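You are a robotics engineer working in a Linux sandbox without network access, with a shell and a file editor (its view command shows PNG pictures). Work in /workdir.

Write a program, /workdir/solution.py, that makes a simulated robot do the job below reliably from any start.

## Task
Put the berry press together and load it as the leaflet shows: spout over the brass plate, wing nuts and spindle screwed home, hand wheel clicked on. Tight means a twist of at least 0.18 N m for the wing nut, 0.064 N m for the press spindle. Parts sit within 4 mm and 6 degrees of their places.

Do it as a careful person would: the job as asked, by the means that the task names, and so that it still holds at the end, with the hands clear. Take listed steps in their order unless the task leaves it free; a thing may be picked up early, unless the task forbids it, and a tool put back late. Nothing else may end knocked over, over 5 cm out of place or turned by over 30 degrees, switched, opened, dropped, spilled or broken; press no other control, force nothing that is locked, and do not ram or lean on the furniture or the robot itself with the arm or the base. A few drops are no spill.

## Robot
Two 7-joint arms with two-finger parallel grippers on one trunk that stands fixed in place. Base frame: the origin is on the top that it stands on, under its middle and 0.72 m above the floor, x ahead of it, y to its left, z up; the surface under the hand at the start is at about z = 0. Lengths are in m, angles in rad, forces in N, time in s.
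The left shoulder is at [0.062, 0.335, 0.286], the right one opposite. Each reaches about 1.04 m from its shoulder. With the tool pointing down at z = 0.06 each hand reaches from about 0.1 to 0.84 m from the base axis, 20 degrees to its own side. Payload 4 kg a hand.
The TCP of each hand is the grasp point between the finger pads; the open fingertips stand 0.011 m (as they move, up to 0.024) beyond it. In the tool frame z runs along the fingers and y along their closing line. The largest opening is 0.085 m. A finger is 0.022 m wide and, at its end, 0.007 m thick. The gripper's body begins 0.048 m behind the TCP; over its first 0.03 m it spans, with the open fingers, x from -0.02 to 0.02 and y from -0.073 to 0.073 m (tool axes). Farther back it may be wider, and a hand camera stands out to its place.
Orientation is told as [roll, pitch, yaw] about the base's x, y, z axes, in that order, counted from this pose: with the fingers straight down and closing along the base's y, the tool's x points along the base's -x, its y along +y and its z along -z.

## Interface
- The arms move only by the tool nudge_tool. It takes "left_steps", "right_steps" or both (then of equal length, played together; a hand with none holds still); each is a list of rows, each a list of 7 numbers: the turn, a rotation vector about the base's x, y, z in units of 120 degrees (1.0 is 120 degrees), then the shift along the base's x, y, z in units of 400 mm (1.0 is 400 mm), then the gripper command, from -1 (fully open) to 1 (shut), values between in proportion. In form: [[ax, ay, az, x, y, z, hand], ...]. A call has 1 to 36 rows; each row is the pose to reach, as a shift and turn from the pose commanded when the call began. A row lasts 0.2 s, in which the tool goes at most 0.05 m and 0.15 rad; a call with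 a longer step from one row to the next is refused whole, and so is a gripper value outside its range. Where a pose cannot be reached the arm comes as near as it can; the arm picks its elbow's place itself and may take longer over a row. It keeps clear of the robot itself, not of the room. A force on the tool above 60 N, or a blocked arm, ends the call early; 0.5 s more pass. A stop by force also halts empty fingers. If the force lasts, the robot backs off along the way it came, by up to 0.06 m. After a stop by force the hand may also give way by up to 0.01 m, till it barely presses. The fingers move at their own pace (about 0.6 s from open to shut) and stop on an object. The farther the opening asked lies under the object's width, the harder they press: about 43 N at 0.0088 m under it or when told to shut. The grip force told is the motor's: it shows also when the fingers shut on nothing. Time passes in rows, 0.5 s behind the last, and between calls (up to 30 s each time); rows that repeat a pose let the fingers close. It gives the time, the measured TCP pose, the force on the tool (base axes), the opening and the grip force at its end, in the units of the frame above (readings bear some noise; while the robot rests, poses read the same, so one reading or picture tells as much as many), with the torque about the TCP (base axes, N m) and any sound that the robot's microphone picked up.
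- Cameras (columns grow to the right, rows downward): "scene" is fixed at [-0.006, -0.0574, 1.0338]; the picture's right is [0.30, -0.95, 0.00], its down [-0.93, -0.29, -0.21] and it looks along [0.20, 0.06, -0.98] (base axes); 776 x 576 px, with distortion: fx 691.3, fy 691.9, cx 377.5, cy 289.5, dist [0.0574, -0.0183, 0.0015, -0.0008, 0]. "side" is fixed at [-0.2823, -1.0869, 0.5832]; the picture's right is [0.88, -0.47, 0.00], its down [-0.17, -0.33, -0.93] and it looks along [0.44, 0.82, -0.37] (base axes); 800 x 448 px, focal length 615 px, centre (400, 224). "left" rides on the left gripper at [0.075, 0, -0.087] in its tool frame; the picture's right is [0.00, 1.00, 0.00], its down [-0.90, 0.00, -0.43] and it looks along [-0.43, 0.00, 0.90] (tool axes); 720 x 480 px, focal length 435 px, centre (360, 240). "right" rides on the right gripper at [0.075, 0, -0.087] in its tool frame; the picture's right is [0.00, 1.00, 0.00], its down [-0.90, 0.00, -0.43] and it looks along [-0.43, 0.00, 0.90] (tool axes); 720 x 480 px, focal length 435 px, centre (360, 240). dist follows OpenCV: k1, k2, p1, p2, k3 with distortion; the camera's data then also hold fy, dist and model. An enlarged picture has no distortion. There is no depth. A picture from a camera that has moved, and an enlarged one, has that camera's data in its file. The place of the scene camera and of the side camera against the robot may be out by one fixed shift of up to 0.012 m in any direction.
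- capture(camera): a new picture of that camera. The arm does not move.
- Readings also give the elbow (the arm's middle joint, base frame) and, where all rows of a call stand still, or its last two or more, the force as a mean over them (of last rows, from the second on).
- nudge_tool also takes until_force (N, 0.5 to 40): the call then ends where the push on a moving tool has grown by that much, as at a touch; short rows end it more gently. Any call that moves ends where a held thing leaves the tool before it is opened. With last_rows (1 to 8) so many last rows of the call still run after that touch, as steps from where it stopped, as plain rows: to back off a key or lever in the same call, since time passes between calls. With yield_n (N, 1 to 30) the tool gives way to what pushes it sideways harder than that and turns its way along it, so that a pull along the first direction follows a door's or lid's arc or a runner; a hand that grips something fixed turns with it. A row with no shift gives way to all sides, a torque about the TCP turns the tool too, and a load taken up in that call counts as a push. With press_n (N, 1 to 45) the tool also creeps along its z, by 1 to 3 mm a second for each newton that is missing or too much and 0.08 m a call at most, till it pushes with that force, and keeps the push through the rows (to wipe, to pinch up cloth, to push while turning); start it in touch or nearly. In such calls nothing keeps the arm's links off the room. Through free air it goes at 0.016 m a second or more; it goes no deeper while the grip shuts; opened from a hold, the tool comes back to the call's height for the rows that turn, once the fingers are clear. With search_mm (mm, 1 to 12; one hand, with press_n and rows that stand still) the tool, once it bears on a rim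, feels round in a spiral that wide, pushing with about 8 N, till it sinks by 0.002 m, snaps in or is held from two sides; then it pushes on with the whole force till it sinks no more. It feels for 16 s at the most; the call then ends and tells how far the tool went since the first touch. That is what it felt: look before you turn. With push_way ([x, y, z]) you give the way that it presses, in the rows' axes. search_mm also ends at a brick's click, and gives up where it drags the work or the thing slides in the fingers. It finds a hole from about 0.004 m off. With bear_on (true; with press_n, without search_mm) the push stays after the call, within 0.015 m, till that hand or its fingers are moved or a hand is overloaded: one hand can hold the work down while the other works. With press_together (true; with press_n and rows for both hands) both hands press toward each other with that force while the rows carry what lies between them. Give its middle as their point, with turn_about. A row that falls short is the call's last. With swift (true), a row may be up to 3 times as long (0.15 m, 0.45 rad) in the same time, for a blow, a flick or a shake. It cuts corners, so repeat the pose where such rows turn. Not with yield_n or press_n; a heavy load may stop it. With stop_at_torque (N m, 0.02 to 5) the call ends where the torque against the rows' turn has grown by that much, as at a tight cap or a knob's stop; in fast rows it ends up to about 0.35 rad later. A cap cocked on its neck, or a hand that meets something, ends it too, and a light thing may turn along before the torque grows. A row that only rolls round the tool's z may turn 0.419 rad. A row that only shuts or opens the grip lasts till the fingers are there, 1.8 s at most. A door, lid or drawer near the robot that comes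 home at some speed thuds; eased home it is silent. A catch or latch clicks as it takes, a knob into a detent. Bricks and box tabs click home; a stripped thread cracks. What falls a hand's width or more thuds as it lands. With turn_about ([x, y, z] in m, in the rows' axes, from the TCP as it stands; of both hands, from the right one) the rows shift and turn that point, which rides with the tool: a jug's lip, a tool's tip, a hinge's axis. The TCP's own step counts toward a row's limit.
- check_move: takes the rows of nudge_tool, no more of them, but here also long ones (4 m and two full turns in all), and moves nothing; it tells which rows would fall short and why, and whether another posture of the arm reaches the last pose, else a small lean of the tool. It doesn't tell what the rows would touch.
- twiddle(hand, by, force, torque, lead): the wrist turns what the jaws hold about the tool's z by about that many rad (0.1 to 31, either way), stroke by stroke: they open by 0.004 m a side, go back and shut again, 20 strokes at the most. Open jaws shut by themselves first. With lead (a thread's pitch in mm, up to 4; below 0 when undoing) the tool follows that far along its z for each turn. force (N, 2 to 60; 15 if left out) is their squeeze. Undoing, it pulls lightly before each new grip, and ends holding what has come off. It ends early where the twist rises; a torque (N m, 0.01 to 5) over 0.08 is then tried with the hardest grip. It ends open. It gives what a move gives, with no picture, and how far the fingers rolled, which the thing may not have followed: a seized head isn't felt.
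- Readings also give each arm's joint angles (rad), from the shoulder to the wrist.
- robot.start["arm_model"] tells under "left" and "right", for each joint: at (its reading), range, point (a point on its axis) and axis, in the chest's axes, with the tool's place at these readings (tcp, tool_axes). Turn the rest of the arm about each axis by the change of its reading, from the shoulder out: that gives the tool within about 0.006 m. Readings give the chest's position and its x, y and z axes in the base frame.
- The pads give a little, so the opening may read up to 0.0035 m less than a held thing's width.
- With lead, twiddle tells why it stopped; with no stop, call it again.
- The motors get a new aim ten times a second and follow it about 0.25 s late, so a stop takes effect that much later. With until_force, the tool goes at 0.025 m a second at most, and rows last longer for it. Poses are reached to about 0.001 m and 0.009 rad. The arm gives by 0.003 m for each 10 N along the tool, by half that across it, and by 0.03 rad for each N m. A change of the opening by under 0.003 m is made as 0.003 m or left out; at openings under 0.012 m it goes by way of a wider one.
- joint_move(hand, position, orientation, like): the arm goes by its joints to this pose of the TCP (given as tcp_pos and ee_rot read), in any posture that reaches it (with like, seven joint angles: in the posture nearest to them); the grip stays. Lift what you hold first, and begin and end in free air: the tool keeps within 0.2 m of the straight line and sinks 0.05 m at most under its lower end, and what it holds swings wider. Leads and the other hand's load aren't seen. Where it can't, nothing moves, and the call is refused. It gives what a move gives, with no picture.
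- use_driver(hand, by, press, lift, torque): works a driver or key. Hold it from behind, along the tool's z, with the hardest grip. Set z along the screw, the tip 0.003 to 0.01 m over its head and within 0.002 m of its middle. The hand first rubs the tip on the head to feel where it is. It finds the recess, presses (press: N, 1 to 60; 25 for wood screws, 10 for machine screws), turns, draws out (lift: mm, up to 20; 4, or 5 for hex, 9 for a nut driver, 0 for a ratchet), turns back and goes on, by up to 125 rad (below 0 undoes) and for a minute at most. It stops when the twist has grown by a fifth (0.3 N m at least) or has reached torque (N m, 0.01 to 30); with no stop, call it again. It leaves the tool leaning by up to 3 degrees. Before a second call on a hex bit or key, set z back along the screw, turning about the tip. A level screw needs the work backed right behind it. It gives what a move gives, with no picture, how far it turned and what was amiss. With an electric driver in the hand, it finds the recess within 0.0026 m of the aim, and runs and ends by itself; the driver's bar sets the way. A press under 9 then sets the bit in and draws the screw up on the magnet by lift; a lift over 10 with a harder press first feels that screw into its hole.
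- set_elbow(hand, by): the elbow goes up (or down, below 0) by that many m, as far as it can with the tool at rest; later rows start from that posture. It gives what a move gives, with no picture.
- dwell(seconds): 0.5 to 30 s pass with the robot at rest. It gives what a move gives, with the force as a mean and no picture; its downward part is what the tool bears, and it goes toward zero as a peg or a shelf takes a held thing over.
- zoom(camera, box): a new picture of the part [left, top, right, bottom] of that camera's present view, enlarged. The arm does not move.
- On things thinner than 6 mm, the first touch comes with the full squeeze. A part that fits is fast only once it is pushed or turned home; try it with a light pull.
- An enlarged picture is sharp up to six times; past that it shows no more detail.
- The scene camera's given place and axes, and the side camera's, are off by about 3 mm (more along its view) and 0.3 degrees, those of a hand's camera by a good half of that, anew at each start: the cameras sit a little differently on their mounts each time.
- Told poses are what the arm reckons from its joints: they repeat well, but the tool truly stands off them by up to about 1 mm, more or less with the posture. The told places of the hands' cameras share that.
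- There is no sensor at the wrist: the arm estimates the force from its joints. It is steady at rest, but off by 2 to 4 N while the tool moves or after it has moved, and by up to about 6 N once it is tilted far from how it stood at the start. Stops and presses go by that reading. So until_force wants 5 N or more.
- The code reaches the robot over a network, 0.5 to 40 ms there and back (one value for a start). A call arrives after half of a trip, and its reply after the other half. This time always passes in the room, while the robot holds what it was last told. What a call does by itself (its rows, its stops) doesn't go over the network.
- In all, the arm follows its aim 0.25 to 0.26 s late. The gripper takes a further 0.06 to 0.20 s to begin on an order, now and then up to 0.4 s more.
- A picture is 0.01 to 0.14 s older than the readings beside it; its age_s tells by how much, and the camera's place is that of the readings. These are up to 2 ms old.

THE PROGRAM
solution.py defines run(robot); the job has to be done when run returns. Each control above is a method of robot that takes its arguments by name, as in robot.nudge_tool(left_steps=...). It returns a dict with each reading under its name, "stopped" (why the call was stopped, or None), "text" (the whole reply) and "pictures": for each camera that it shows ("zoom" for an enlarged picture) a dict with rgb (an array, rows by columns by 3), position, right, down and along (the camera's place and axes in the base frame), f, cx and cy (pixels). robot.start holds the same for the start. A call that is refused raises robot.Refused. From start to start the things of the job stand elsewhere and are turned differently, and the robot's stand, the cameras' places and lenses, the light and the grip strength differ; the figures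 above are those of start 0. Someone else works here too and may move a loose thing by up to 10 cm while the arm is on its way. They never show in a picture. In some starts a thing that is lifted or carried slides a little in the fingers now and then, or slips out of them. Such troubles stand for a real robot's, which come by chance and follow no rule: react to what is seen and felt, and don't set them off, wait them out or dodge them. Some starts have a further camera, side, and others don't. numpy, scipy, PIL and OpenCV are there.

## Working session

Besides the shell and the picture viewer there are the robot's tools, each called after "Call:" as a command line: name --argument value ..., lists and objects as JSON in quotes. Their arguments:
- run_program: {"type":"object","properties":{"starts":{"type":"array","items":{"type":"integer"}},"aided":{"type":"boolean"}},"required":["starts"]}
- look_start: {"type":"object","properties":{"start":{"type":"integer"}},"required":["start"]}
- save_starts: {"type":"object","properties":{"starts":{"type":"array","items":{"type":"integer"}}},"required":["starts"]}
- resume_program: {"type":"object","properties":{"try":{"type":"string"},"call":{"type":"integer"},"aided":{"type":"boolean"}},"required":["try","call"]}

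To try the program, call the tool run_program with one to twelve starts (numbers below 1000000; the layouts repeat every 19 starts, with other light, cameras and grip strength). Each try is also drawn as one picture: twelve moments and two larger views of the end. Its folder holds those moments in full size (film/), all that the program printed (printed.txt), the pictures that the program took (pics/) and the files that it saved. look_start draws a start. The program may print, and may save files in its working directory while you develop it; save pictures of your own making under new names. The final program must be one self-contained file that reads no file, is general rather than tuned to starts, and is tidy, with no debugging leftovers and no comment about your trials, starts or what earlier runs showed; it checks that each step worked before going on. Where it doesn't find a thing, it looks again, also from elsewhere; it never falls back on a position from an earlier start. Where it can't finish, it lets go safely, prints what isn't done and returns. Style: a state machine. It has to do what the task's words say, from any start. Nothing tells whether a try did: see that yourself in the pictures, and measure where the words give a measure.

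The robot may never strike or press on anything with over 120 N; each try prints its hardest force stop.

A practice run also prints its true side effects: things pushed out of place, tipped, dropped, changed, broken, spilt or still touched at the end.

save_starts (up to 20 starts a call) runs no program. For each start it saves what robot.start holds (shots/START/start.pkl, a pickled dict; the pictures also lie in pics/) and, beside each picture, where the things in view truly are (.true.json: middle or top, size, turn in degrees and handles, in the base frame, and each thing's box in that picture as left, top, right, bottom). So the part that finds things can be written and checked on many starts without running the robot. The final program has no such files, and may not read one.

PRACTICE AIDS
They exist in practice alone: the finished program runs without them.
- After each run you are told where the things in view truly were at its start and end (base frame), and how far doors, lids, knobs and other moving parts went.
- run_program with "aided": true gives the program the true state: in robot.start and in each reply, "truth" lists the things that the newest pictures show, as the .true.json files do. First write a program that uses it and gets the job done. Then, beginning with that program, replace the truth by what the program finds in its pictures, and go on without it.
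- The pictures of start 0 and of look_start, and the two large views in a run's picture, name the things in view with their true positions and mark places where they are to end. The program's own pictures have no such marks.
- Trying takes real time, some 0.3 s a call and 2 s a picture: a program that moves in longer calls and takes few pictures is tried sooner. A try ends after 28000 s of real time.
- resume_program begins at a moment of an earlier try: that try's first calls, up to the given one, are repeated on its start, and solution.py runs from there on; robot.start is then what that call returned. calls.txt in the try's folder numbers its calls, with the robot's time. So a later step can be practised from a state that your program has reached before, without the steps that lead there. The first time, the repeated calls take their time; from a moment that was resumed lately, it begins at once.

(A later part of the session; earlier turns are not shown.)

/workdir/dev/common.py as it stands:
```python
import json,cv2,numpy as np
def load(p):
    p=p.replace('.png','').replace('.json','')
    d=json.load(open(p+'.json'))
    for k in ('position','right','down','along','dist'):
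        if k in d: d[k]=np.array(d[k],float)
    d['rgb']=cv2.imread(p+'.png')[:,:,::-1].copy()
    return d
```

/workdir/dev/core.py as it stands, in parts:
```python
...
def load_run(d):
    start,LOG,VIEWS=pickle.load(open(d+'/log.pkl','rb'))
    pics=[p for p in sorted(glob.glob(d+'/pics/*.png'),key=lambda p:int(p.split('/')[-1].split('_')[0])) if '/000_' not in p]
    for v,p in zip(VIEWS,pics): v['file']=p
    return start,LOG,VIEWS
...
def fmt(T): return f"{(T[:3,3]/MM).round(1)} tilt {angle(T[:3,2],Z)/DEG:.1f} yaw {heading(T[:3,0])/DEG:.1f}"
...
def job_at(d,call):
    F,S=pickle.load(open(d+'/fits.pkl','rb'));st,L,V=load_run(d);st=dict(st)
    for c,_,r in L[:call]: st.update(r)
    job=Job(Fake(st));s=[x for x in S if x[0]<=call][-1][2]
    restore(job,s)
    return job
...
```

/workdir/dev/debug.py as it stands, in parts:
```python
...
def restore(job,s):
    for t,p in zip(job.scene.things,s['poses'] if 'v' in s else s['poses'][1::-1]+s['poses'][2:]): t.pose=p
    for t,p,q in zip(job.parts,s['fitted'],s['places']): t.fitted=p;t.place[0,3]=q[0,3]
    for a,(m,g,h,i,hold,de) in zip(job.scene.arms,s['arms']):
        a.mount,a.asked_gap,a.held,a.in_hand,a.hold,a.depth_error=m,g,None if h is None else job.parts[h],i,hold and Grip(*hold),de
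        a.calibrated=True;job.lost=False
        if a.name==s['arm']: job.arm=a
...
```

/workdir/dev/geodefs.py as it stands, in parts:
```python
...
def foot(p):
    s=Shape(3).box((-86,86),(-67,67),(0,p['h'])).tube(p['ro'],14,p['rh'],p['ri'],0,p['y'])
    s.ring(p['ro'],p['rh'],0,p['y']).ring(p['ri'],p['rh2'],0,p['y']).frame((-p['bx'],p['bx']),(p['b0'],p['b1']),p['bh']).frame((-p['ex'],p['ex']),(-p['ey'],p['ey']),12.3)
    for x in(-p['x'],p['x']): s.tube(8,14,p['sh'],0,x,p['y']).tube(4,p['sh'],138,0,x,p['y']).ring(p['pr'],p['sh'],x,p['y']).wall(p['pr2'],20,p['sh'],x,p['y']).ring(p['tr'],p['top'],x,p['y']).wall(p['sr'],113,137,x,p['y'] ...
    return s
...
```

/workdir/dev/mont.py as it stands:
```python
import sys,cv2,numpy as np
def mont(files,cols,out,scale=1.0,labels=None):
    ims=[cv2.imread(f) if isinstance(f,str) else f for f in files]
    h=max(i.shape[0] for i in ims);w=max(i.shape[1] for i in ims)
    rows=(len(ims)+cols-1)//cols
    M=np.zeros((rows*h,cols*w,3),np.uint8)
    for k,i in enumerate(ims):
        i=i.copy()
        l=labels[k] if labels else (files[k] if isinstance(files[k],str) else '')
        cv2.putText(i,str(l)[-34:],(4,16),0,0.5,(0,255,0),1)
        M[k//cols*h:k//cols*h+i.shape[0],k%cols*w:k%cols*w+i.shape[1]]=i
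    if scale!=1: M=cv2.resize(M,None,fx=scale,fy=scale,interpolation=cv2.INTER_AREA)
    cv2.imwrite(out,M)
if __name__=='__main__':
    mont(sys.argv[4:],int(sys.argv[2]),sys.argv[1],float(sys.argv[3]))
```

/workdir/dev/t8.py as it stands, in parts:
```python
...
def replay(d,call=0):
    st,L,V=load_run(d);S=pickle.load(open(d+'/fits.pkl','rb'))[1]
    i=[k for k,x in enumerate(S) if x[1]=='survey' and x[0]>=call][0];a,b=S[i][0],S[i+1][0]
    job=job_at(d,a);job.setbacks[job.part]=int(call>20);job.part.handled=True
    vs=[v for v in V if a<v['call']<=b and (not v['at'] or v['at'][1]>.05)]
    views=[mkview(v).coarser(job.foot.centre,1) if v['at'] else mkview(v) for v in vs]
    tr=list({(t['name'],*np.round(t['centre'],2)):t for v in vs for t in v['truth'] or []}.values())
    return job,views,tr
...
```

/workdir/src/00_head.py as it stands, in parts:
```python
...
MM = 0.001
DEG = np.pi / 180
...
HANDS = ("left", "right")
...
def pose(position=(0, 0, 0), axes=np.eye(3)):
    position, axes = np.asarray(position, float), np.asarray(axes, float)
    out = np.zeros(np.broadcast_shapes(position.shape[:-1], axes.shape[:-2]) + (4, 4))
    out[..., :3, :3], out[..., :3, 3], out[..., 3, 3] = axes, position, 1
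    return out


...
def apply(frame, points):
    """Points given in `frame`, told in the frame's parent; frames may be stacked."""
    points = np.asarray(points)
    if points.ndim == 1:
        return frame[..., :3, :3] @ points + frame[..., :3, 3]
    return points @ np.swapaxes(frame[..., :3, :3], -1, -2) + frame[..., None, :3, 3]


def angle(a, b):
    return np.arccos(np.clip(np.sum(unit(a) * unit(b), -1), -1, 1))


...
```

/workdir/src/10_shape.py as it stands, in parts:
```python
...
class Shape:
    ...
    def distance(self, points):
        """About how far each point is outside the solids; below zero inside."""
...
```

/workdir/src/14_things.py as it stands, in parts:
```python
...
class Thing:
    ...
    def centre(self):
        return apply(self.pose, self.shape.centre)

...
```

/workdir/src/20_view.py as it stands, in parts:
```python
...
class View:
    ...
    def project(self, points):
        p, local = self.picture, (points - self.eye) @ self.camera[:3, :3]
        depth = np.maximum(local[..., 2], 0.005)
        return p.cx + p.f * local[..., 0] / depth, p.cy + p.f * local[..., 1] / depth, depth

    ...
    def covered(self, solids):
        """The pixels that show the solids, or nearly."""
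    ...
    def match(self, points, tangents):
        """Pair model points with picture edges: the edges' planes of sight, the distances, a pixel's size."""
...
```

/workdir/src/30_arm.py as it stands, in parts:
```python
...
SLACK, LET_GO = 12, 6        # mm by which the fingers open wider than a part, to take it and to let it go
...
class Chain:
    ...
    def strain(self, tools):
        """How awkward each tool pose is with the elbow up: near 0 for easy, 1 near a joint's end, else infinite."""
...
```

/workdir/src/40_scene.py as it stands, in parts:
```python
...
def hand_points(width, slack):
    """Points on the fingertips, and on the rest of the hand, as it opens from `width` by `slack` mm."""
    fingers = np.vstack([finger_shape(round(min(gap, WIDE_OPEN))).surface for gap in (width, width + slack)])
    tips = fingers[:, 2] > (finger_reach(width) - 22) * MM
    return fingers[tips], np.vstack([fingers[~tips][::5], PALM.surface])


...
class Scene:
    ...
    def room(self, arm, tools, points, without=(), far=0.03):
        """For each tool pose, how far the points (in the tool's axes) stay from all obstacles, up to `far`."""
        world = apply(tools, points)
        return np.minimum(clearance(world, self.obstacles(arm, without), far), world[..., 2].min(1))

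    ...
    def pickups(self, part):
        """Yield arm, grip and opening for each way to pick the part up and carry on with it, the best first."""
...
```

```bash
cd /workdir/runs; cat > ../dev/lg.sh <<'E'
#!/bin/bash
# lg.sh RUN from to [width]
awk -v a=$2 -v b=$3 '{if(match($0,/^\[[0-9]+/)){n=substr($0,2,RLENGTH-1)+0}; if(n>=a&&n<=b)print}' /workdir/runs/$1/log.txt | grep -v NEXT_PART | sed 's/  */ /g;s/\[ /[/g;s/ cpu[0-9]*//;s/measure_press/mp/' | cut -c1-${4:-200}
E
chmod +x ../dev/lg.sh; ../dev/lg.sh 023_start4 40 62;  ../dev/lg.sh 023_start4 110 160; echo; ../dev/lg.sh 023_start17 40 95; ../dev/lg.sh 023_start13 195 210
```

```text
[41 t47] AIM JUICE PAN left
 fit0 mp press foot s 0.62 d [0.3 0.3 -0.5] r [0. 0. -0.1] at [323.2 20.4 -1.7] tilt 0.0 yaw -90.0 err [-0.8 0.4 -2.2] ttilt 0
[46 t81] LOCATE JUICE PAN left
 fit1 locate juice pan s 0.77 d [0.7 0.1 -1.4] r [-0.3 -0.1 0.1] at [406.4 210.1 9.5] tilt 0.3 yaw -155.0 err [-0.9 0.5 -0.5] ttilt 0
[51 t86] PICK JUICE PAN left
 take left w 18 cost 0.00 final True lean 0 worldlean 0 q [-0.28 0.55 -0.63 2.2 0.6 0.57 0.33]
 fit2 take juice pan s 0.71 d [0.1 -0.4 0. ] r [0. 0. -0.] at [406.5 209.7 9.3] tilt 0.3 yaw -155.0 err [-0.8 0.1 -0.7] ttilt 0
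 # 55 nudge_tool left {'until_force': 8} [] z 43.4 F [-0.4 -0.1 -0.7] M [0.25 0.11 0.05] gap 30.4 grip 0.0 q7 0.257
 # 56 nudge_tool left {} [] z 43.3 F [-0.4 0. -0.2] M [0.26 0.16 0.06] gap 17.9 grip 33.3 q7 0.255
 fit3 _see_held juice pan s 0.82 d [0.4 -0.3 -0.3] r [-0. 0. 0.] at [406.7 209.6 9.3] tilt 0.4 yaw -155.2 err [-0.5 0. -0.7] ttilt 0
 fit4 _see_held juice pan s 0.81 d [0.6 -0.4 -0.5] r [-0.3 -1. -0.1] at [406.7 209.6 9.2] tilt 1.4 yaw -155.0 err [-0.4 -0.2 -0.5] ttilt 0
 # 58 nudge_tool left {'until_force': 10} [] z 69.0 F [0.5 -0.1 -2. ] M [0.33 0.17 -0.07] gap 17.9 grip 34.5 q7 0.325
[58 t95] CARRY JUICE PAN left
 # 60 nudge_tool left {} ['stopped in row 11 (left hand): the held thing left the tool; the commanded pose is now the measured one'] z 199.7 F [0.6 0.7 -1.1] M [0.05 0.19 0.08] gap 9.1 grip 0.0 q7 -0.
 [60] SETBACK in carry juice pan: the left arm did not arrive (stopped in row 11 (left hand): the held thing left the tool; the commanded pose is now the measured one)
[60 t98] RECOVER JUICE PAN left
 # 61 nudge_tool left {} [] z 199.6 F [0.1 0.9 -1.2] M [0.03 -0.01 0.1 ] gap 9.1 grip 0.0 q7 -0.435
[112 t163] PICK JUICE PAN left
 take left w 5 cost 0.50 final True lean 0 worldlean 3 q [-0.24 0.93 -1.16 1.93 1.01 0.98 0.38]
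 fit7 take juice pan s 0.61 d [-0.3 0.1 0. ] r [0. 0. 0.] at [376.7 140.8 11.7] tilt 2.8 yaw -101.1 err [-0.7 -0.2 -0.5] ttilt 3
 # 116 nudge_tool left {'until_force': 8} [] z 45.5 F [0.5 -1. -0.6] M [0.36 0.23 0.02] gap 16.9 grip 0.0 q7 0.321
 # 117 nudge_tool left {} [] z 46.4 F [0.1 -1.3 -1. ] M [0.42 0.22 0.09] gap 4.4 grip 38.2 q7 0.323
 fit8 _see_held juice pan s 0.61 d [0.3 -0.4 -0.3] r [0. 0. 0.] at [376.6 140.6 12.2] tilt 3.0 yaw -101.2 err [-0.8 -0.4 0.1] ttilt 3
 fit9 _see_held juice pan s 0.76 d [1.5 -0.3 -0.8] r [-3.7 -1. -5.8] at [376.6 141. 11.9] tilt 2.1 yaw -94.3 err [-1. -1.6 -0.2] ttilt 3
 # 119 nudge_tool left {'until_force': 10} [] z 71.4 F [0.2 -1. -2.6] M [0.31 0.03 0.04] gap 4.4 grip 38.2 q7 0.365
[119 t177] CARRY JUICE PAN left
 fit10 _see_held juice pan s 0.64 d [0.4 -0.3 -0.3] r [0. 0. 0.] at [323.4 18.9 31. ] tilt 0.1 yaw -89.9 err [-0.1 -1.1 -0.1] ttilt 0
 fit11 _see_held juice pan s 0.75 d [1.9 -0.4 -1. ] r [-4.5 -0.8 -7.1] at [323.5 19.3 30.8] tilt 0.9 yaw -81.4 err [-0. -2.7 -0.4] ttilt 0
 fit12 _see_held juice pan s 0.75 d [0. -0.4 -0.8] r [-0. 0. 0.] at [323.4 18.8 31.9] tilt 0.1 yaw -89.9 err [-0.2 -2.2 -0.2] ttilt 1
 fit13 _see_held juice pan s 0.75 d [0.1 -0.4 -0.8] r [-0.2 -0. -0.3] at [323.4 18.8 31.9] tilt 0.1 yaw -89.5 err [-0.2 -2.3 -0.2] ttilt 1
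 # 125 nudge_tool left {} [] z 65.8 F [0.4 -0.5 -2.3] M [0.19 0.1 0.06] gap 4.4 grip 38.2 q7 0.087
 fit14 check_press press foot s 0.59 d [0.9 -0.5 0. ] r [0. 0. 0.4] at [324. 19.4 0. ] tilt 0.0 yaw -89.7 err [0. -0.6 -0.6] ttilt 0
[126 t182] LOWER JUICE PAN left
 # 127 nudge_tool left {'until_force': 6} [] z 48.7 F [0.3 -0.2 -1.9] M [0.38 0.01 -0.01] gap 4.4 grip 38.4 q7 0.066
[127 t185] LET_GO JUICE PAN left
 # 128 nudge_tool left {} [] z 48.8 F [0.3 -0.3 -0.9] M [0.36 0.15 0.1 ] gap 12.7 grip 0.0 q7 0.066
[129 t186] VERIFY JUICE PAN left
 fit15 mp press foot s 0.62 d [0.6 0.2 -1.3] r [0. 0. 0.1] at [323.8 20.1 -1.3] tilt 0.0 yaw -90.0 err [-0.2 0.1 -1.8] ttilt 0
 fit16 mp juice pan s 0.76 d [0.2 1.6 -0.4] r [0.2 -0.1 -8.4] at [323.3 19.7 13.7] tilt 0.3 yaw -98.1 err [-0.2 0.5 -0.4] ttilt 0
 [136] SETBACK in verify juice pan: the juice pan does not sit right
[136 t191] RECOVER JUICE PAN left
 # 140 joint_move left {} [] z 379.4 F [0.3 -0.4 -0.1] M [0.4 0.15 0.01] gap 85.3 grip 0.0 q7 0.031
[140 t203] AIM JUICE PAN left
 fit17 mp press foot s 0.59 d [0. -0.6 -2.9] r [0. 0. -0.1] at [323.8 19.5 -2.9] tilt 0.0 yaw -90.1 err [-0.2 -0.5 -3.5] ttilt 0
[145 t209] LOCATE JUICE PAN right
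 fit18 locate juice pan s 0.72 d [0.5 -0.9 0.7] r [-0.5 0.5 0. ] at [323.7 18.7 14.2] tilt 0.4 yaw -98.1 err [0.3 -0.4 0.2] ttilt 0
[150 t213] PICK JUICE PAN right
 take right w 18 cost 0.17 final True lean 8 worldlean 8 q [0.98 0.57 -0.27 1.99 0.48 0.63 -1.74]
 fit19 take juice pan s 0.63 d [0. -0.5 0. ] r [0. 0. -0.] at [324.1 18.7 14.1] tilt 0.4 yaw -98.1 err [0.7 -0.5 0.1] ttilt 0
 # 154 nudge_tool right {'until_force': 8} [] z 48.9 F [-1.9 2.5 2.5] M [-0.32 -0.25 0.05] gap 30.4 grip 0.0 q7 -1.775
 # 155 nudge_tool right {} [] z 50.1 F [-2.3 2.4 2.9] M [-0.34 -0.35 0.01] gap 17.9 grip 33.4 q7 -1.773
 fit20 _see_held juice pan s 0.67 d [0.6 -0. 0.3] r [-0. -0. 0.] at [324.5 18.8 14.3] tilt 0.3 yaw -98.0 err [1.1 -0.5 0.3] ttilt 0
 fit21 _see_held juice pan s 0.78 d [0.7 -0.2 0. ] r [-1.2 -1.2 0.1] at [324.4 18.7 14.3] tilt 2.0 yaw -97.9 err [1.3 -0.3 0.6] ttilt 0
 # 157 nudge_tool right {'until_force': 10} [] z 75.0 F [-1. 1.5 -1.2] M [-0.12 -0.04 -0.07] gap 17.9 grip 33.2 q7 -1.728
[157 t223] CARRY JUICE PAN right
 fit22 _see_held juice pan s 0.66 d [0.6 -0.1 0.3] r [-0. -0. 0.] at [324.4 20.2 30.4] tilt 0.2 yaw -90.0 err [0.9 -0.8 0.4] ttilt 0
 fit23 _see_held juice pan s 0.78 d [0.7 -0.2 0.1] r [-1.6 -1.1 -0.1] at [324.3 20. 30.4] tilt 2.2 yaw -89.8 err [1. -0.6 0.6] ttilt 0
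 # 161 nudge_tool right {} [] z 65.8 F [-2.4 2.3 0.9] M [-0.32 -0.34 0.02] gap 17.9 grip 33.6 q7 -1.696
 fit24 _see_held juice pan s 0.76 d [0. -0. -0.5] r [0. -0. -0.] at [324.1 19.5 31.7] tilt 0.1 yaw -89.9 err [1.5 -0.6 0.6] ttilt 2
 fit25 _see_held juice pan s 0.77 d [0. 0. -0.5] r [0.6 0. 0.2] at [324.1 19.5 31.7] tilt 0.6 yaw -90.1 err [1.5 -0.6 0.6] ttilt 2
 # 163 nudge_tool right {} [] z 66.2 F [-2.2 1.6 0. ] M [-0.16 -0.18 0.03] gap 17.9 grip 33.5 q7 -1.691
 fit26 check_press press foot s 0.59 d [1.3 -0.6 -0. ] r [0. 0. -0.] at [325.1 18.9 0. ] tilt 0.0 yaw -90.1 err [1.1 -1.1 -0.6] ttilt 0

[44 t76] LOCATE JUICE PAN left
 fit1 locate juice pan s 0.64 d [-0.3 0.1 -1.1] r [0.7 0.4 0.2] at [397.3 150.7 9.3] tilt 0.3 yaw 58.4 err [0. 0.1 -0.8] ttilt 0
[49 t81] PICK JUICE PAN left
 take left w 5 cost 0.50 final True lean 0 worldlean 0 q [0.1 0.53 -0.51 2.18 0.5 0.55 1.13]
 fit2 take juice pan s 0.63 d [0.2 0.1 0. ] r [0. 0. -0.] at [397.2 150.9 9.3] tilt 0.3 yaw 58.4 err [-0.1 0.3 -0.8] ttilt 0
 # 53 nudge_tool left {'until_force': 8} [] z 42.7 F [0.2 0.7 1.2] M [-0.17 0.19 0.13] gap 16.7 grip 0.1 q7 1.063
 # 54 nudge_tool left {} [] z 42.9 F [0. 0.9 1. ] M [-0.24 0.12 0.15] gap 4.3 grip 41.2 q7 1.068
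 fit3 _see_held juice pan s 0.70 d [-0.2 0.4 -0.6] r [0. -0. 0.] at [396.7 150.7 9.6] tilt 0.3 yaw 58.1 err [-0.6 -0. -0.5] ttilt 0
 fit4 _see_held juice pan s 0.71 d [1.1 0.4 -1.4] r [4.1 0. 5.7] at [396.8 150.7 9.4] tilt 0.3 yaw 51.1 err [-1.4 -1.3 -0.6] ttilt 0
 # 56 nudge_tool left {'until_force': 10} [] z 68.2 F [-0.9 0.4 -2.3] M [-0.04 0.2 0.01] gap 4.3 grip 40.9 q7 1.124
[56 t93] CARRY JUICE PAN left
 fit5 _see_held juice pan s 0.58 d [0.1 0.3 -0.4] r [0. -0. 0.] at [335.7 -51.5 31.1] tilt 0.2 yaw 79.1 err [0. 0.2 -0.9] ttilt 0
 fit6 _see_held juice pan s 0.63 d [1.3 0.5 -1.7] r [3.5 0.2 5.9] at [335.3 -51.6 31.7] tilt 0.5 yaw 72.2 err [-0.6 -1.4 -0.5] ttilt 0
 fit7 _see_held juice pan s 0.67 d [0. 0.3 -0.5] r [-0. -0. -0.] at [336.8 -51.1 31.5] tilt 0.4 yaw 79.2 err [0.1 -1.6 -0.5] ttilt 1
 fit8 _see_held juice pan s 0.69 d [0.2 0.2 -0.4] r [0.3 -0.1 0.3] at [336.9 -51.1 31.3] tilt 0.6 yaw 78.7 err [0.1 -1.6 -0.7] ttilt 1
 # 62 nudge_tool left {} [] z 64.1 F [0.1 2. -1. ] M [-0.42 0.08 0.17] gap 4.3 grip 40.8 q7 0.195
 fit9 check_press press foot s 0.61 d [-0.3 -0. 0. ] r [0. 0. 0.3] at [336.3 -50.8 0. ] tilt 0.0 yaw 79.6 err [0.2 -0. -0.6] ttilt 0
[63 t99] LOWER JUICE PAN left
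 # 64 nudge_tool left {'until_force': 6} [] z 46.9 F [0.9 -0.9 0. ] M [0.13 0.26 0.17] gap 4.3 grip 41.7 q7 0.178
[64 t102] LET_GO JUICE PAN left
 # 65 nudge_tool left {} [] z 47.0 F [1. -0.9 1.2] M [0.12 0.21 0.15] gap 12.8 grip 0.1 q7 0.178
[66 t104] VERIFY JUICE PAN left
 fit10 mp press foot s 0.58 d [0. -0.1 -1.2] r [0. 0. 0.1] at [336.6 -50.8 -1.2] tilt 0.0 yaw 79.3 err [0.5 -0.1 -1.7] ttilt 0
 fit11 mp juice pan s 0.59 d [-0.1 1.5 -0.5] r [0.1 0.1 7.2] at [336.3 -50.8 13.5] tilt 0.1 yaw 86.5 err [-0.1 0.4 -0.5] ttilt 0
 [73] SETBACK in verify juice pan: the juice pan does not sit right
[73 t108] RECOVER JUICE PAN left
[76 t114] AIM JUICE PAN left
 fit12 mp press foot s 0.63 d [1.1 0.2 -1.4] r [0. 0. 0.] at [337.7 -50.6 -1.4] tilt 0.0 yaw 79.4 err [1.6 0.1 -2. ] ttilt 0
[81 t121] LOCATE JUICE PAN right
 fit13 locate juice pan s 0.61 d [0.9 0.1 0.5] r [0. -0.1 -0.1] at [337.2 -50.7 14. ] tilt 0.1 yaw 86.4 err [0.8 0.5 -0. ] ttilt 0
[86 t125] PICK JUICE PAN right
 take right w 5 cost 0.50 final True lean 0 worldlean 0 q [0.7 0.51 -0.26 2.1 0.24 0.56 0.38]
 fit14 take juice pan s 0.66 d [-0.7 0.2 0. ] r [-0. -0. -0.] at [336.4 -50.8 14.1] tilt 0.1 yaw 86.4 err [0. 0.4 0. ] ttilt 0
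 # 90 nudge_tool right {'until_force': 8} [] z 48.0 F [-0.2 1.2 -0.3] M [-0.12 -0.15 0.08] gap 16.7 grip 0.0 q7 0.351
 # 91 nudge_tool right {} [] z 47.8 F [-0.3 1.2 -0.1] M [-0.12 -0.12 0.07] gap 4.3 grip 40.9 q7 0.351
 fit15 _see_held juice pan s 0.53 d [0.3 -0.6 -0.6] r [0. -0. -0.] at [336.4 -49.9 14.2] tilt 0.1 yaw 86.3 err [-0.1 1.2 0.1] ttilt 0
 fit16 _see_held juice pan s 0.55 d [0.3 -0.6 -0.5] r [0.6 -0.5 -0. ] at [336.3 -50. 14.3] tilt 0.6 yaw 86.0 err [-0.1 1.1 0.1] ttilt 0
 # 93 nudge_tool right {'until_force': 10} [] z 73.5 F [0.1 1.3 -1.6] M [-0.1 0.02 -0.14] gap 4.3 grip 41.1 q7 0.379
[93 t137] CARRY JUICE PAN right
 fit17 _see_held juice pan s 0.61 d [0.2 -0.6 -0.1] r [0. -0. -0.] at [337.4 -50.8 30.8] tilt 0.3 yaw 79.3 err [-0.3 0.8 -0.2] ttilt 0
 fit18 _see_held juice pan s 0.63 d [0.2 -0.6 -0.3] r [1.2 -0.9 -0. ] at [337.2 -50.8 31.2] tilt 1.1 yaw 78.6 err [-0.2 0.9 -0. ] ttilt 0
 # 97 nudge_tool right {} [] z 64.0 F [-0.3 2.2 -0.5] M [-0.2 -0.02 -0.04] gap 4.3 grip 40.7 q7 0.269
 fit19 _see_held juice pan s 0.63 d [0.1 -0.2 -0.5] r [-0. 0. -0.] at [338.1 -49.7 31.2] tilt 0.1 yaw 79.5 err [0.5 0. 0.1] ttilt 1
 fit20 _see_held juice pan s 0.63 d [0.1 -0.2 -0.5] r [0.1 -0.1 -0.1] at [338.1 -49.7 31.2] tilt 0.1 yaw 79.5 err [0.5 0. 0.2] ttilt 1
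 # 99 nudge_tool right {} [] z 64.2 F [-0.2 2.1 -0.4] M [-0.19 -0.01 -0.04] gap 4.3 grip 41.1 q7 0.269
 fit21 check_press press foot s 0.64 d [-0.8 0.5 0. ] r [0. 0. 0.2] at [336.9 -50.1 0. ] tilt 0.0 yaw 79.5 err [0.8 0.7 -0.6] ttilt 0
[199 t259] PICK PRESS PLATE right
 take right w 14 cost 0.46 final True lean 16 worldlean 16 q [0.04 0.46 0.42 2.33 -0.25 0.68 0.31]
 fit46 take press plate s 0.83 d [-0. 0.3 0. ] r [-0. -0. 0.] at [252.5 -386.5 9.4] tilt 0.3 yaw -60.7 err [0.4 -0.4 -0.6] ttilt 0
 # 203 nudge_tool right {'until_force': 8} [] z 47.2 F [0. 0.2 1. ] M [-0.13 -0.05 0.05] gap 25.5 grip 0.0 q7 0.374
 # 204 nudge_tool right {} [] z 47.3 F [0.1 0.1 1.1] M [-0.09 -0.05 0.06] gap 13.6 grip 32.4 q7 0.374
 fit47 _see_held press plate s 0.73 d [0. 0. -0.5] r [-0. -0. -0.] at [252.8 -386.2 9.6] tilt 0.3 yaw -60.7 err [0.7 -0.2 -0.4] ttilt 0
 fit48 _see_held press plate s 0.74 d [-0. 0. -0.4] r [0. -0.2 -0. ] at [252.7 -386.1 9.5] tilt 0.1 yaw -60.7 err [0.7 -0.2 -0.5] ttilt 0
 # 206 nudge_tool right {'until_force': 10} [] z 72.4 F [-0.5 0.1 -1.4] M [-0.19 -0.02 0.08] gap 13.6 grip 0.1 q7 0.323
[206 t268] CARRY PRESS PLATE right
 # 208 nudge_tool right {} ['stopped in row 1 (right hand): the held thing left the tool; the commanded pose is now the measured one'] z 80.9 F [-0.7 0.2 -1. ] M [-0.11 -0.07 0.01] gap 5.3 grip 0.0 q7
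 [208] SETBACK in carry press plate: the right arm did not arrive (stopped in row 1 (right hand): the held thing left the tool; the commanded pose is now the measured one)
[208 t268] RECOVER PRESS PLATE right
 # 209 nudge_tool right {} [] z 80.8 F [-0.4 0.2 -0.8] M [-0.1 -0.05 0.06] gap 5.3 grip 0.1 q7 0.307
```

```bash
cd /workdir/dev; grep -h "locate wing\|take .* w 35.8\|take .* w 16 " ../runs/023_start4/log.txt | sed 's/  */ /g;s/ d \[.* at / /' | cut -c1-120; echo; grep -h "locate wing" ../runs/023_start16/log.txt ../runs/023_start11/log.txt | sed 's/  */ /g;s/ d \[.* at / /'; cat > t18.py <<'E'
from core import *
job=job_at(sys.argv[1],int(sys.argv[2]));p=job.part;print(p.name,fmt(p.pose));sc=job.scene
print('pickups',[(a.name,g.width,g.final) for a,g,_ in itertools.islice(sc.pickups(p),5)])
for g in p.grips:
    T=p.pose@g.tool
    if T[2,2]<-.8:
        tips,rest=hand_points(g.width,LET_GO);way=T@pose(np.outer((0,-.015,-.04),Z))
        print(g.width,f"cost {g.cost:.2f} wl {angle(T[:3,2],-Z)/DEG:.0f} strain",[round(float(a.chain.strain(T)),1) for a in sc.arms],'self',round(p.shape.distance(apply(g.tool,np.vstack(hand_points(g.width+3,0)))).min()/MM,1),'tips',(sc.room(None,way,tips,[p],.01).min()/MM).round(1),'rest',(sc.room(None,way,rest,[p]).min()/MM).round(1))
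E
python t18.py ../runs/023_start4 1236
```

```text
 fit105 locate wing nut s 0.82 [ 510.4 -218.4 1.4] tilt 8.9 yaw -154.2 err [-0.2 -0.2 0.8] ttilt 8
 fit107 locate wing nut s 0.81 [ 512.6 -219.6 0.7] tilt 2.4 yaw 30.2 err [-0. -0.5 0.2] ttilt 2
 fit109 locate wing nut s 0.76 [ 512.5 -219.3 1.5] tilt 2.4 yaw 30.1 err [-0.1 -0.2 1. ] ttilt 2
 fit111 locate wing nut s 0.77 [ 515.3 -221.5 0.5] tilt 0.2 yaw 42.9 err [ 0.4 -0.5 0. ] ttilt 0
 take right w 35.8 cost 2.10 final False lean 45 worldlean 45 q [-0.26 1.18 -0.31 1.07 -0.24 1.51 -0.69]
 fit116 locate wing nut s 0.78 [ 470.8 -249.8 11.1] tilt 0.1 yaw 42.8 err [-0.2 -0.8 0.6] ttilt 0
 take right w 35.8 cost 0.70 final True lean 0 worldlean 0 q [ 0.07 0.6 -0.17 1.92 0.16 0.64 -1.17]
 fit128 locate wing nut s 0.78 [ 338.8 -114.6 2.1] tilt 18.1 yaw 86.8 err [ 0.3 -0.7 0.1] ttilt 18
 fit130 locate wing nut s 0.70 [ 355. -107.7 12.1] tilt 122.9 yaw -42.3 err [-0.6 -0.8 -0.1] ttilt 122
 fit132 locate wing nut s 0.72 [ 355.3 -107.6 12. ] tilt 122.6 yaw -42.3 err [-0.3 -0.6 -0.1] ttilt 122
 fit134 locate wing nut s 0.75 [397.2 -84.3 12.3] tilt 122.7 yaw -177.2 err [-0.1 -0.3 0.2] ttilt 122
 fit136 locate wing nut s 0.71 [419.5 -81.6 8.5] tilt 90.0 yaw -164.1 err [-0.1 -0.5 0.5] ttilt 90
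 fit138 locate wing nut s 0.73 [435.4 -76.2 7.5] tilt 90.3 yaw 158.3 err [-0.1 -0.3 -0.5] ttilt 90
 fit140 locate wing nut s 0.68 [457.6 -53.1 7.7] tilt 89.8 yaw 167.1 err [ 0.7 -0.9 -0.3] ttilt 90

 fit85 locate wing nut s 0.76 [ 483.9 -247.9 10.2] tilt 0.4 yaw -116.3 err [-0.1 0.1 -0.3] ttilt 0
 fit95 locate wing nut s 0.69 [ 366.8 -160.2 7.7] tilt 89.5 yaw -170.6 err [ 0.2 0.1 -0.2] ttilt 90
 fit97 locate wing nut s 0.69 [ 345. -153.6 7. ] tilt 91.4 yaw -129.1 err [-0.4 0.5 -1.2] ttilt 90
 fit82 locate wing nut s 0.81 [ 480.1 -358.3 9.4] tilt 0.4 yaw -41.4 err [ 0.2 -0.3 -1.1] ttilt 0
 fit92 locate wing nut s 0.78 [ 426.6 -201.2 2.3] tilt 24.7 yaw -66.1 err [ 0.7 0.8 -1.1] ttilt 25
 fit94 locate wing nut s 0.75 [ 411.2 -145.6 -0.4] tilt 0.2 yaw 120.2 err [ 0.2 0.4 -0.9] ttilt 0
wing nut [457.6 -53.1   7.7] tilt 89.8 yaw 167.1
pickups []
35.8 cost 1.65 wl 35 strain [0.2, 0.3] self 1.6 tips -11.6 rest -2.0
35.8 cost 1.95 wl 35 strain [0.2, 0.4] self 1.6 tips -9.1 rest -1.7
35.8 cost 1.50 wl 24 strain [0.2, 0.1] self 1.6 tips -9.7 rest 4.2
35.8 cost 1.80 wl 24 strain [0.2, 0.1] self 1.6 tips -6.9 rest 4.6
35.8 cost 1.35 wl 19 strain [0.3, 0.1] self 1.6 tips -7.2 rest 9.7
35.8 cost 1.65 wl 19 strain [0.3, 0.1] self 1.6 tips -4.4 rest 10.3
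35.8 cost 1.40 wl 24 strain [0.4, 0.1] self 1.6 tips -9.7 rest 10.8
35.8 cost 1.70 wl 24 strain [0.4, 0.1] self 1.6 tips -7.0 rest 13.5
35.8 cost 1.55 wl 35 strain [0.9, 0.1] self 1.6 tips -11.6 rest 7.4
35.8 cost 1.85 wl 35 strain [1.0, 0.1] self 1.6 tips -9.2 rest 9.9
35.8 cost 1.65 wl 35 strain [0.1, 0.4] self 1.6 tips -11.6 rest -2.0
35.8 cost 1.95 wl 35 strain [0.1, 0.4] self 1.6 tips -9.1 rest -1.7
35.8 cost 1.50 wl 24 strain [0.1, 0.3] self 1.6 tips -9.7 rest 4.2
35.8 cost 1.80 wl 24 strain [0.1, 0.3] self 1.6 tips -6.9 rest 4.6
35.8 cost 1.35 wl 19 strain [0.2, 0.3] self 1.6 tips -7.2 rest 9.6
35.8 cost 1.65 wl 19 strain [0.2, 0.3] self 1.6 tips -4.4 rest 10.2
35.8 cost 1.40 wl 24 strain [0.3, 0.3] self 1.6 tips -9.7 rest 10.8
35.8 cost 1.70 wl 24 strain [0.3, 0.3] self 1.6 tips -7.0 rest 13.5
35.8 cost 1.55 wl 35 strain [0.9, 0.3] self 1.6 tips -11.6 rest 7.4
35.8 cost 1.85 wl 35 strain [0.9, 0.3] self 1.6 tips -9.2 rest 9.8
```

```bash
cd /workdir/dev; cat > t19.py <<'E'
"""ortho mosaics of surveys with the found things"""
from t8 import *
ims=[]
for x in sys.argv[1:]:
    d,_,c=x.partition(':');job,views,tr=replay(d,int(c or 0))
    S=pickle.load(open(d+'/fits.pkl','rb'))[1];i=[k for k,s in enumerate(S) if s[1]=='survey' and s[0]>=int(c or 0)][0];restore(job,S[i+1][2])
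    G=np.stack(np.meshgrid(np.arange(.85,-.1,-.002),job.foot.centre[1]+np.arange(.9,-.9,-.002),0.005,indexing='ij'),-1)[:,:,0];A=[]
    for v in views:
        u,w,_=v.project(G);im=cv2.remap(v.picture.rgb,u.astype('f'),w.astype('f'),1).astype('f');m=cv2.remap((~v.covered(v.blockers)).astype('B'),u.astype('f'),w.astype('f'),0)>0
        im[~m]=np.nan;A.append(im)
    im=np.ascontiguousarray(np.nan_to_num(np.nanmedian(A,0)).astype('B')[...,::-1])
    px=lambda p:(int((job.foot.centre[1]+.9-p[1])/.002),int((.85-p[0])/.002))
    for t in job.scene.things:
        if t.pose is not None: cv2.putText(im,t.name.split()[-1][:4],px(t.centre),0,.4,(0,255,0))
    cv2.rectangle(im,px((.69,job.foot.centre[1]+.66)),px((0,job.foot.centre[1]-.66)),(255,255,0));ims.append(im)
cv2.imwrite('../view/a.png',np.vstack([np.hstack(ims[i:i+2]) for i in range(0,len(ims),2)]))
E
python -W ignore t19.py ../runs/023_start{17,9,13,18,16,4}
```

```text
(no output)
```

View /workdir/view/a.png

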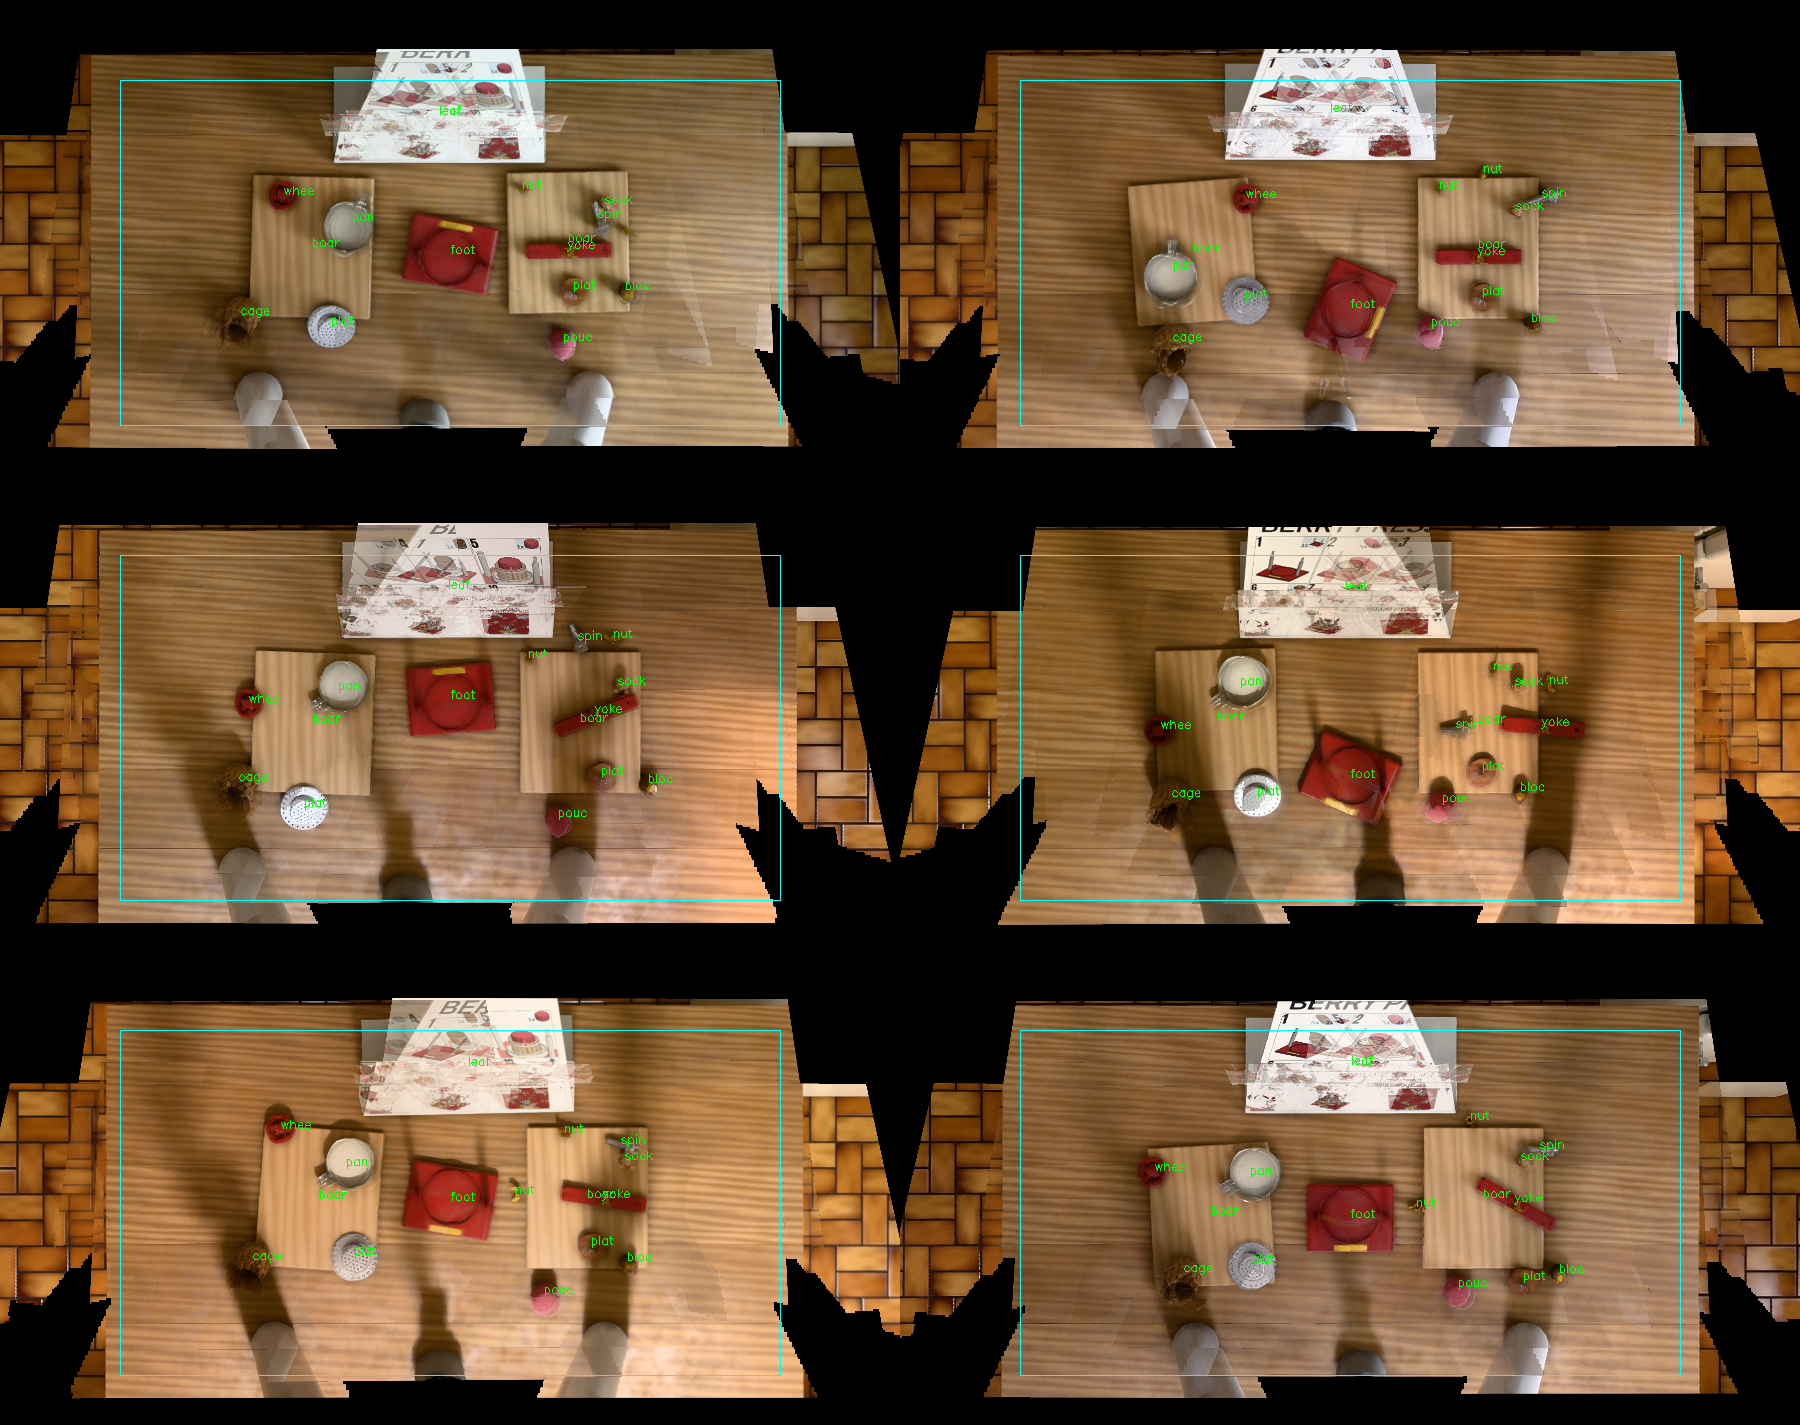

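```bash
cd /workdir/dev; ./lg.sh 023_start12 140 172 | cut -c1-180; ./lg.sh 023_start12 570 595; python - <<'E'
from core import *
st,L,V=load_run('../runs/023_start12')
for i in range(578,592):
    c,a,r=L[i];print(i+1,c,a.get('hand'),[k for k in a if 'steps' in k],*( [np.round(r[h+'_tcp_pos'],2),np.round(r[h+'_joint angles'],1)] for h in HANDS if h+'_tcp_pos' in r))
E
./lg.sh 023_start4 560 566
```

```text
[145 t199] LOCATE BERRY POUCH left
 fit34 locate berry pouch s 0.72 d [0.5 0.6 -0.4] r [1.1 1.4 -127.8] at [175.9 -224.4 -0.7] tilt 0.9 yaw -75.2 err [-0.3 -0.2 -0.7] ttilt 0
[150 t206] PICK BERRY POUCH left
 take left w 53 cost 0.00 final True lean 0 worldlean 1 q [1.28 0.83 -0.16 1.39 0.16 0.91 -1.48]
 fit35 take berry pouch s 0.68 d [0.2 -0.3 0. ] r [0. -0. -0.] at [176.2 -224.6 -0.9] tilt 0.9 yaw -75.2 err [0. -0.4 -0.9] ttilt 0
 # 154 nudge_tool left {'until_force': 8} ['stopped in row 9 (left hand): FORCE'] z 54.1 F [-1.3 -0.3 1.7] M [0.23 0. 0.01] gap 65.1 grip 0.2 q7 -1.484
 [154] SETBACK in pick berry pouch: the fingers met something on the way to the berry pouch
[154 t212] RECOVER BERRY POUCH left
[157 t219] AIM BERRY POUCH left
 fit36 mp press foot s 0.65 d [-0. -0.2 -2.7] r [0. 0. 0.3] at [273.2 -22.1 -2.7] tilt 0.0 yaw 79.3 err [0.1 -0.4 -3.3] ttilt 0
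 fit37 mp slatted cage s 0.55 d [-0. 0.2 -0.1] r [-0.1 -0.5 -2.4] at [273. -21.8 21.7] tilt 0.3 yaw 125.8 err [-0.1 0.2 -0.3] ttilt 0
[164 t228] LOCATE BERRY POUCH left
 fit38 locate berry pouch s 0.26 d [-9.9 -2.3 18.5] r [-11.6 -42.6 29.9] at [178.6 -226.5 22.9] tilt 44.6 yaw -53.5 err [0.9 -55.6 17.7] ttilt 0
 [170] SETBACK in locate berry pouch: the berry pouch is not where it was seen
[170 t239] RECOVER BERRY POUCH left
 # 174 joint_move left {} [] z 379.9 F [-1.2 1.9 0.2] M [-0.25 -0.08 -0.06] gap 65.1 grip 0.1 q7 0.044
[575 t814] VERIFY WING NUT right
 fit106 mp press foot s 0.64 d [0.1 0.6 -0.3] r [0. 0. -0.2] at [273.1 -21.6 -0.3] tilt 0.0 yaw 78.7 err [-0.1 0.1 -0.8] ttilt 0
 fit107 mp wing nut s 0.74 d [0.2 0.3 -0.2] r [-0.5 -0.2 26.4] at [286.5 45.7 123.8] tilt 0.6 yaw -18.1 err [0.5 -0.2 0.3] ttilt 0
[582 t821] AIM PRESS SPINDLE right
REFUSED joint_move was refused: it found no way there; nothing moved
 [584] SETBACK in aim press spindle: joint_move was refused: it found no way there; nothing moved
[584 t827] RECOVER PRESS SPINDLE right
 # 588 joint_move right {} [] z 380.1 F [0.4 1.5 -0.2] M [-0.1 0.27 -0.17] gap 85.0 grip 0.1 q7 0.033
[588 t837] AIM PRESS SPINDLE right
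 fit108 mp press foot s 0.61 d [-0. -0.3 -2.1] r [0. 0. 0.2] at [273. -21.9 -2.1] tilt 0.0 yaw 78.9 err [-0.1 -0.2 -2.6] ttilt 0
 fit109 mp press yoke s 0.69 d [-0.3 -0. -0.8] r [0.1 -0.1 -0.2] at [273.3 -22.5 111.4] tilt 0.9 yaw 79.0 err [0.1 0.5 -0.9] ttilt 0
579 zoom None []
580 nudge_tool None ['right_steps'] [array([0.43, 0.47, 0.38]), array([-0.4,  0.2, -0.1,  1.4,  0. ,  1.5,  0. ])] [array([ 0.32, -0.02,  0.24]), array([ 0.1,  1. , -1.8,  1.7,  1. ,  1.7, -1.1])]
581 zoom None []
582 zoom None []
583 nudge_tool None ['right_steps'] [array([0.43, 0.47, 0.38]), array([-0.4,  0.2, -0.1,  1.4,  0. ,  1.5,  0. ])] [array([ 0.32, -0.02,  0.38]), array([ 0.1,  0.7, -1.7,  1.4,  0.7,  1.8, -0.8])]
584 joint_move right []
585 nudge_tool None ['right_steps'] [array([0.43, 0.47, 0.38]), array([-0.4,  0.2, -0.1,  1.4,  0. ,  1.5,  0. ])] [array([ 0.32, -0.02,  0.42]), array([ 0.1,  0.6, -1.6,  1.2,  0.6,  1.9, -0.7])]
586 check_move None ['right_steps']
587 nudge_tool None ['right_steps'] [array([0.43, 0.47, 0.38]), array([-0.4,  0.2, -0.1,  1.4,  0. ,  1.5,  0. ])] [array([ 0.43, -0.47,  0.38]), array([-1.2,  0.7, -1.7,  1.4,  0.7,  1.8, -0.7])]
588 joint_move right [] [array([0.43, 0.47, 0.38]), array([-0.4,  0.2, -0.1,  1.4,  0. ,  1.5,  0. ])] [array([ 0.43, -0.47,  0.38]), array([-0.3,  0.2,  0.1,  1.4, -0. ,  1.5,  0. ])]
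589 check_move None ['left_steps']
590 nudge_tool None ['left_steps'] [array([0.22, 0.06, 0.32]), array([ 0.2,  0.1, -0.8,  1.8,  0.1,  1.3, -1.6])] [array([ 0.43, -0.47,  0.38]), array([-0.3,  0.2,  0.1,  1.4, -0. ,  1.5,  0. ])]
591 zoom None []
592 zoom None []
[561 t734] PICK WING NUT right
[561 t734] SHOVE WING NUT right
 # 564 nudge_tool right {'until_force': 6} [] z 35.0 F [-1.3 2.5 3.5] M [-0.44 -0.26 0.16] gap 0.0 grip 33.2 q7 -1.255
 # 565 nudge_tool right {'until_force': 8} [] z 35.4 F [-2.6 3.6 1.1] M [-0.5 -0.37 0.16] gap 0.0 grip 33.1 q7 -1.171
 [565] SETBACK in shove wing nut: the wing nut had to be pushed into the open
[565 t746] RECOVER WING NUT right
 # 566 nudge_tool right {} [] z 35.4 F [-2.3 2.8 1.2] M [-0.43 -0.29 0.21] gap 12.0 grip 0.0 q7 -1.171
```

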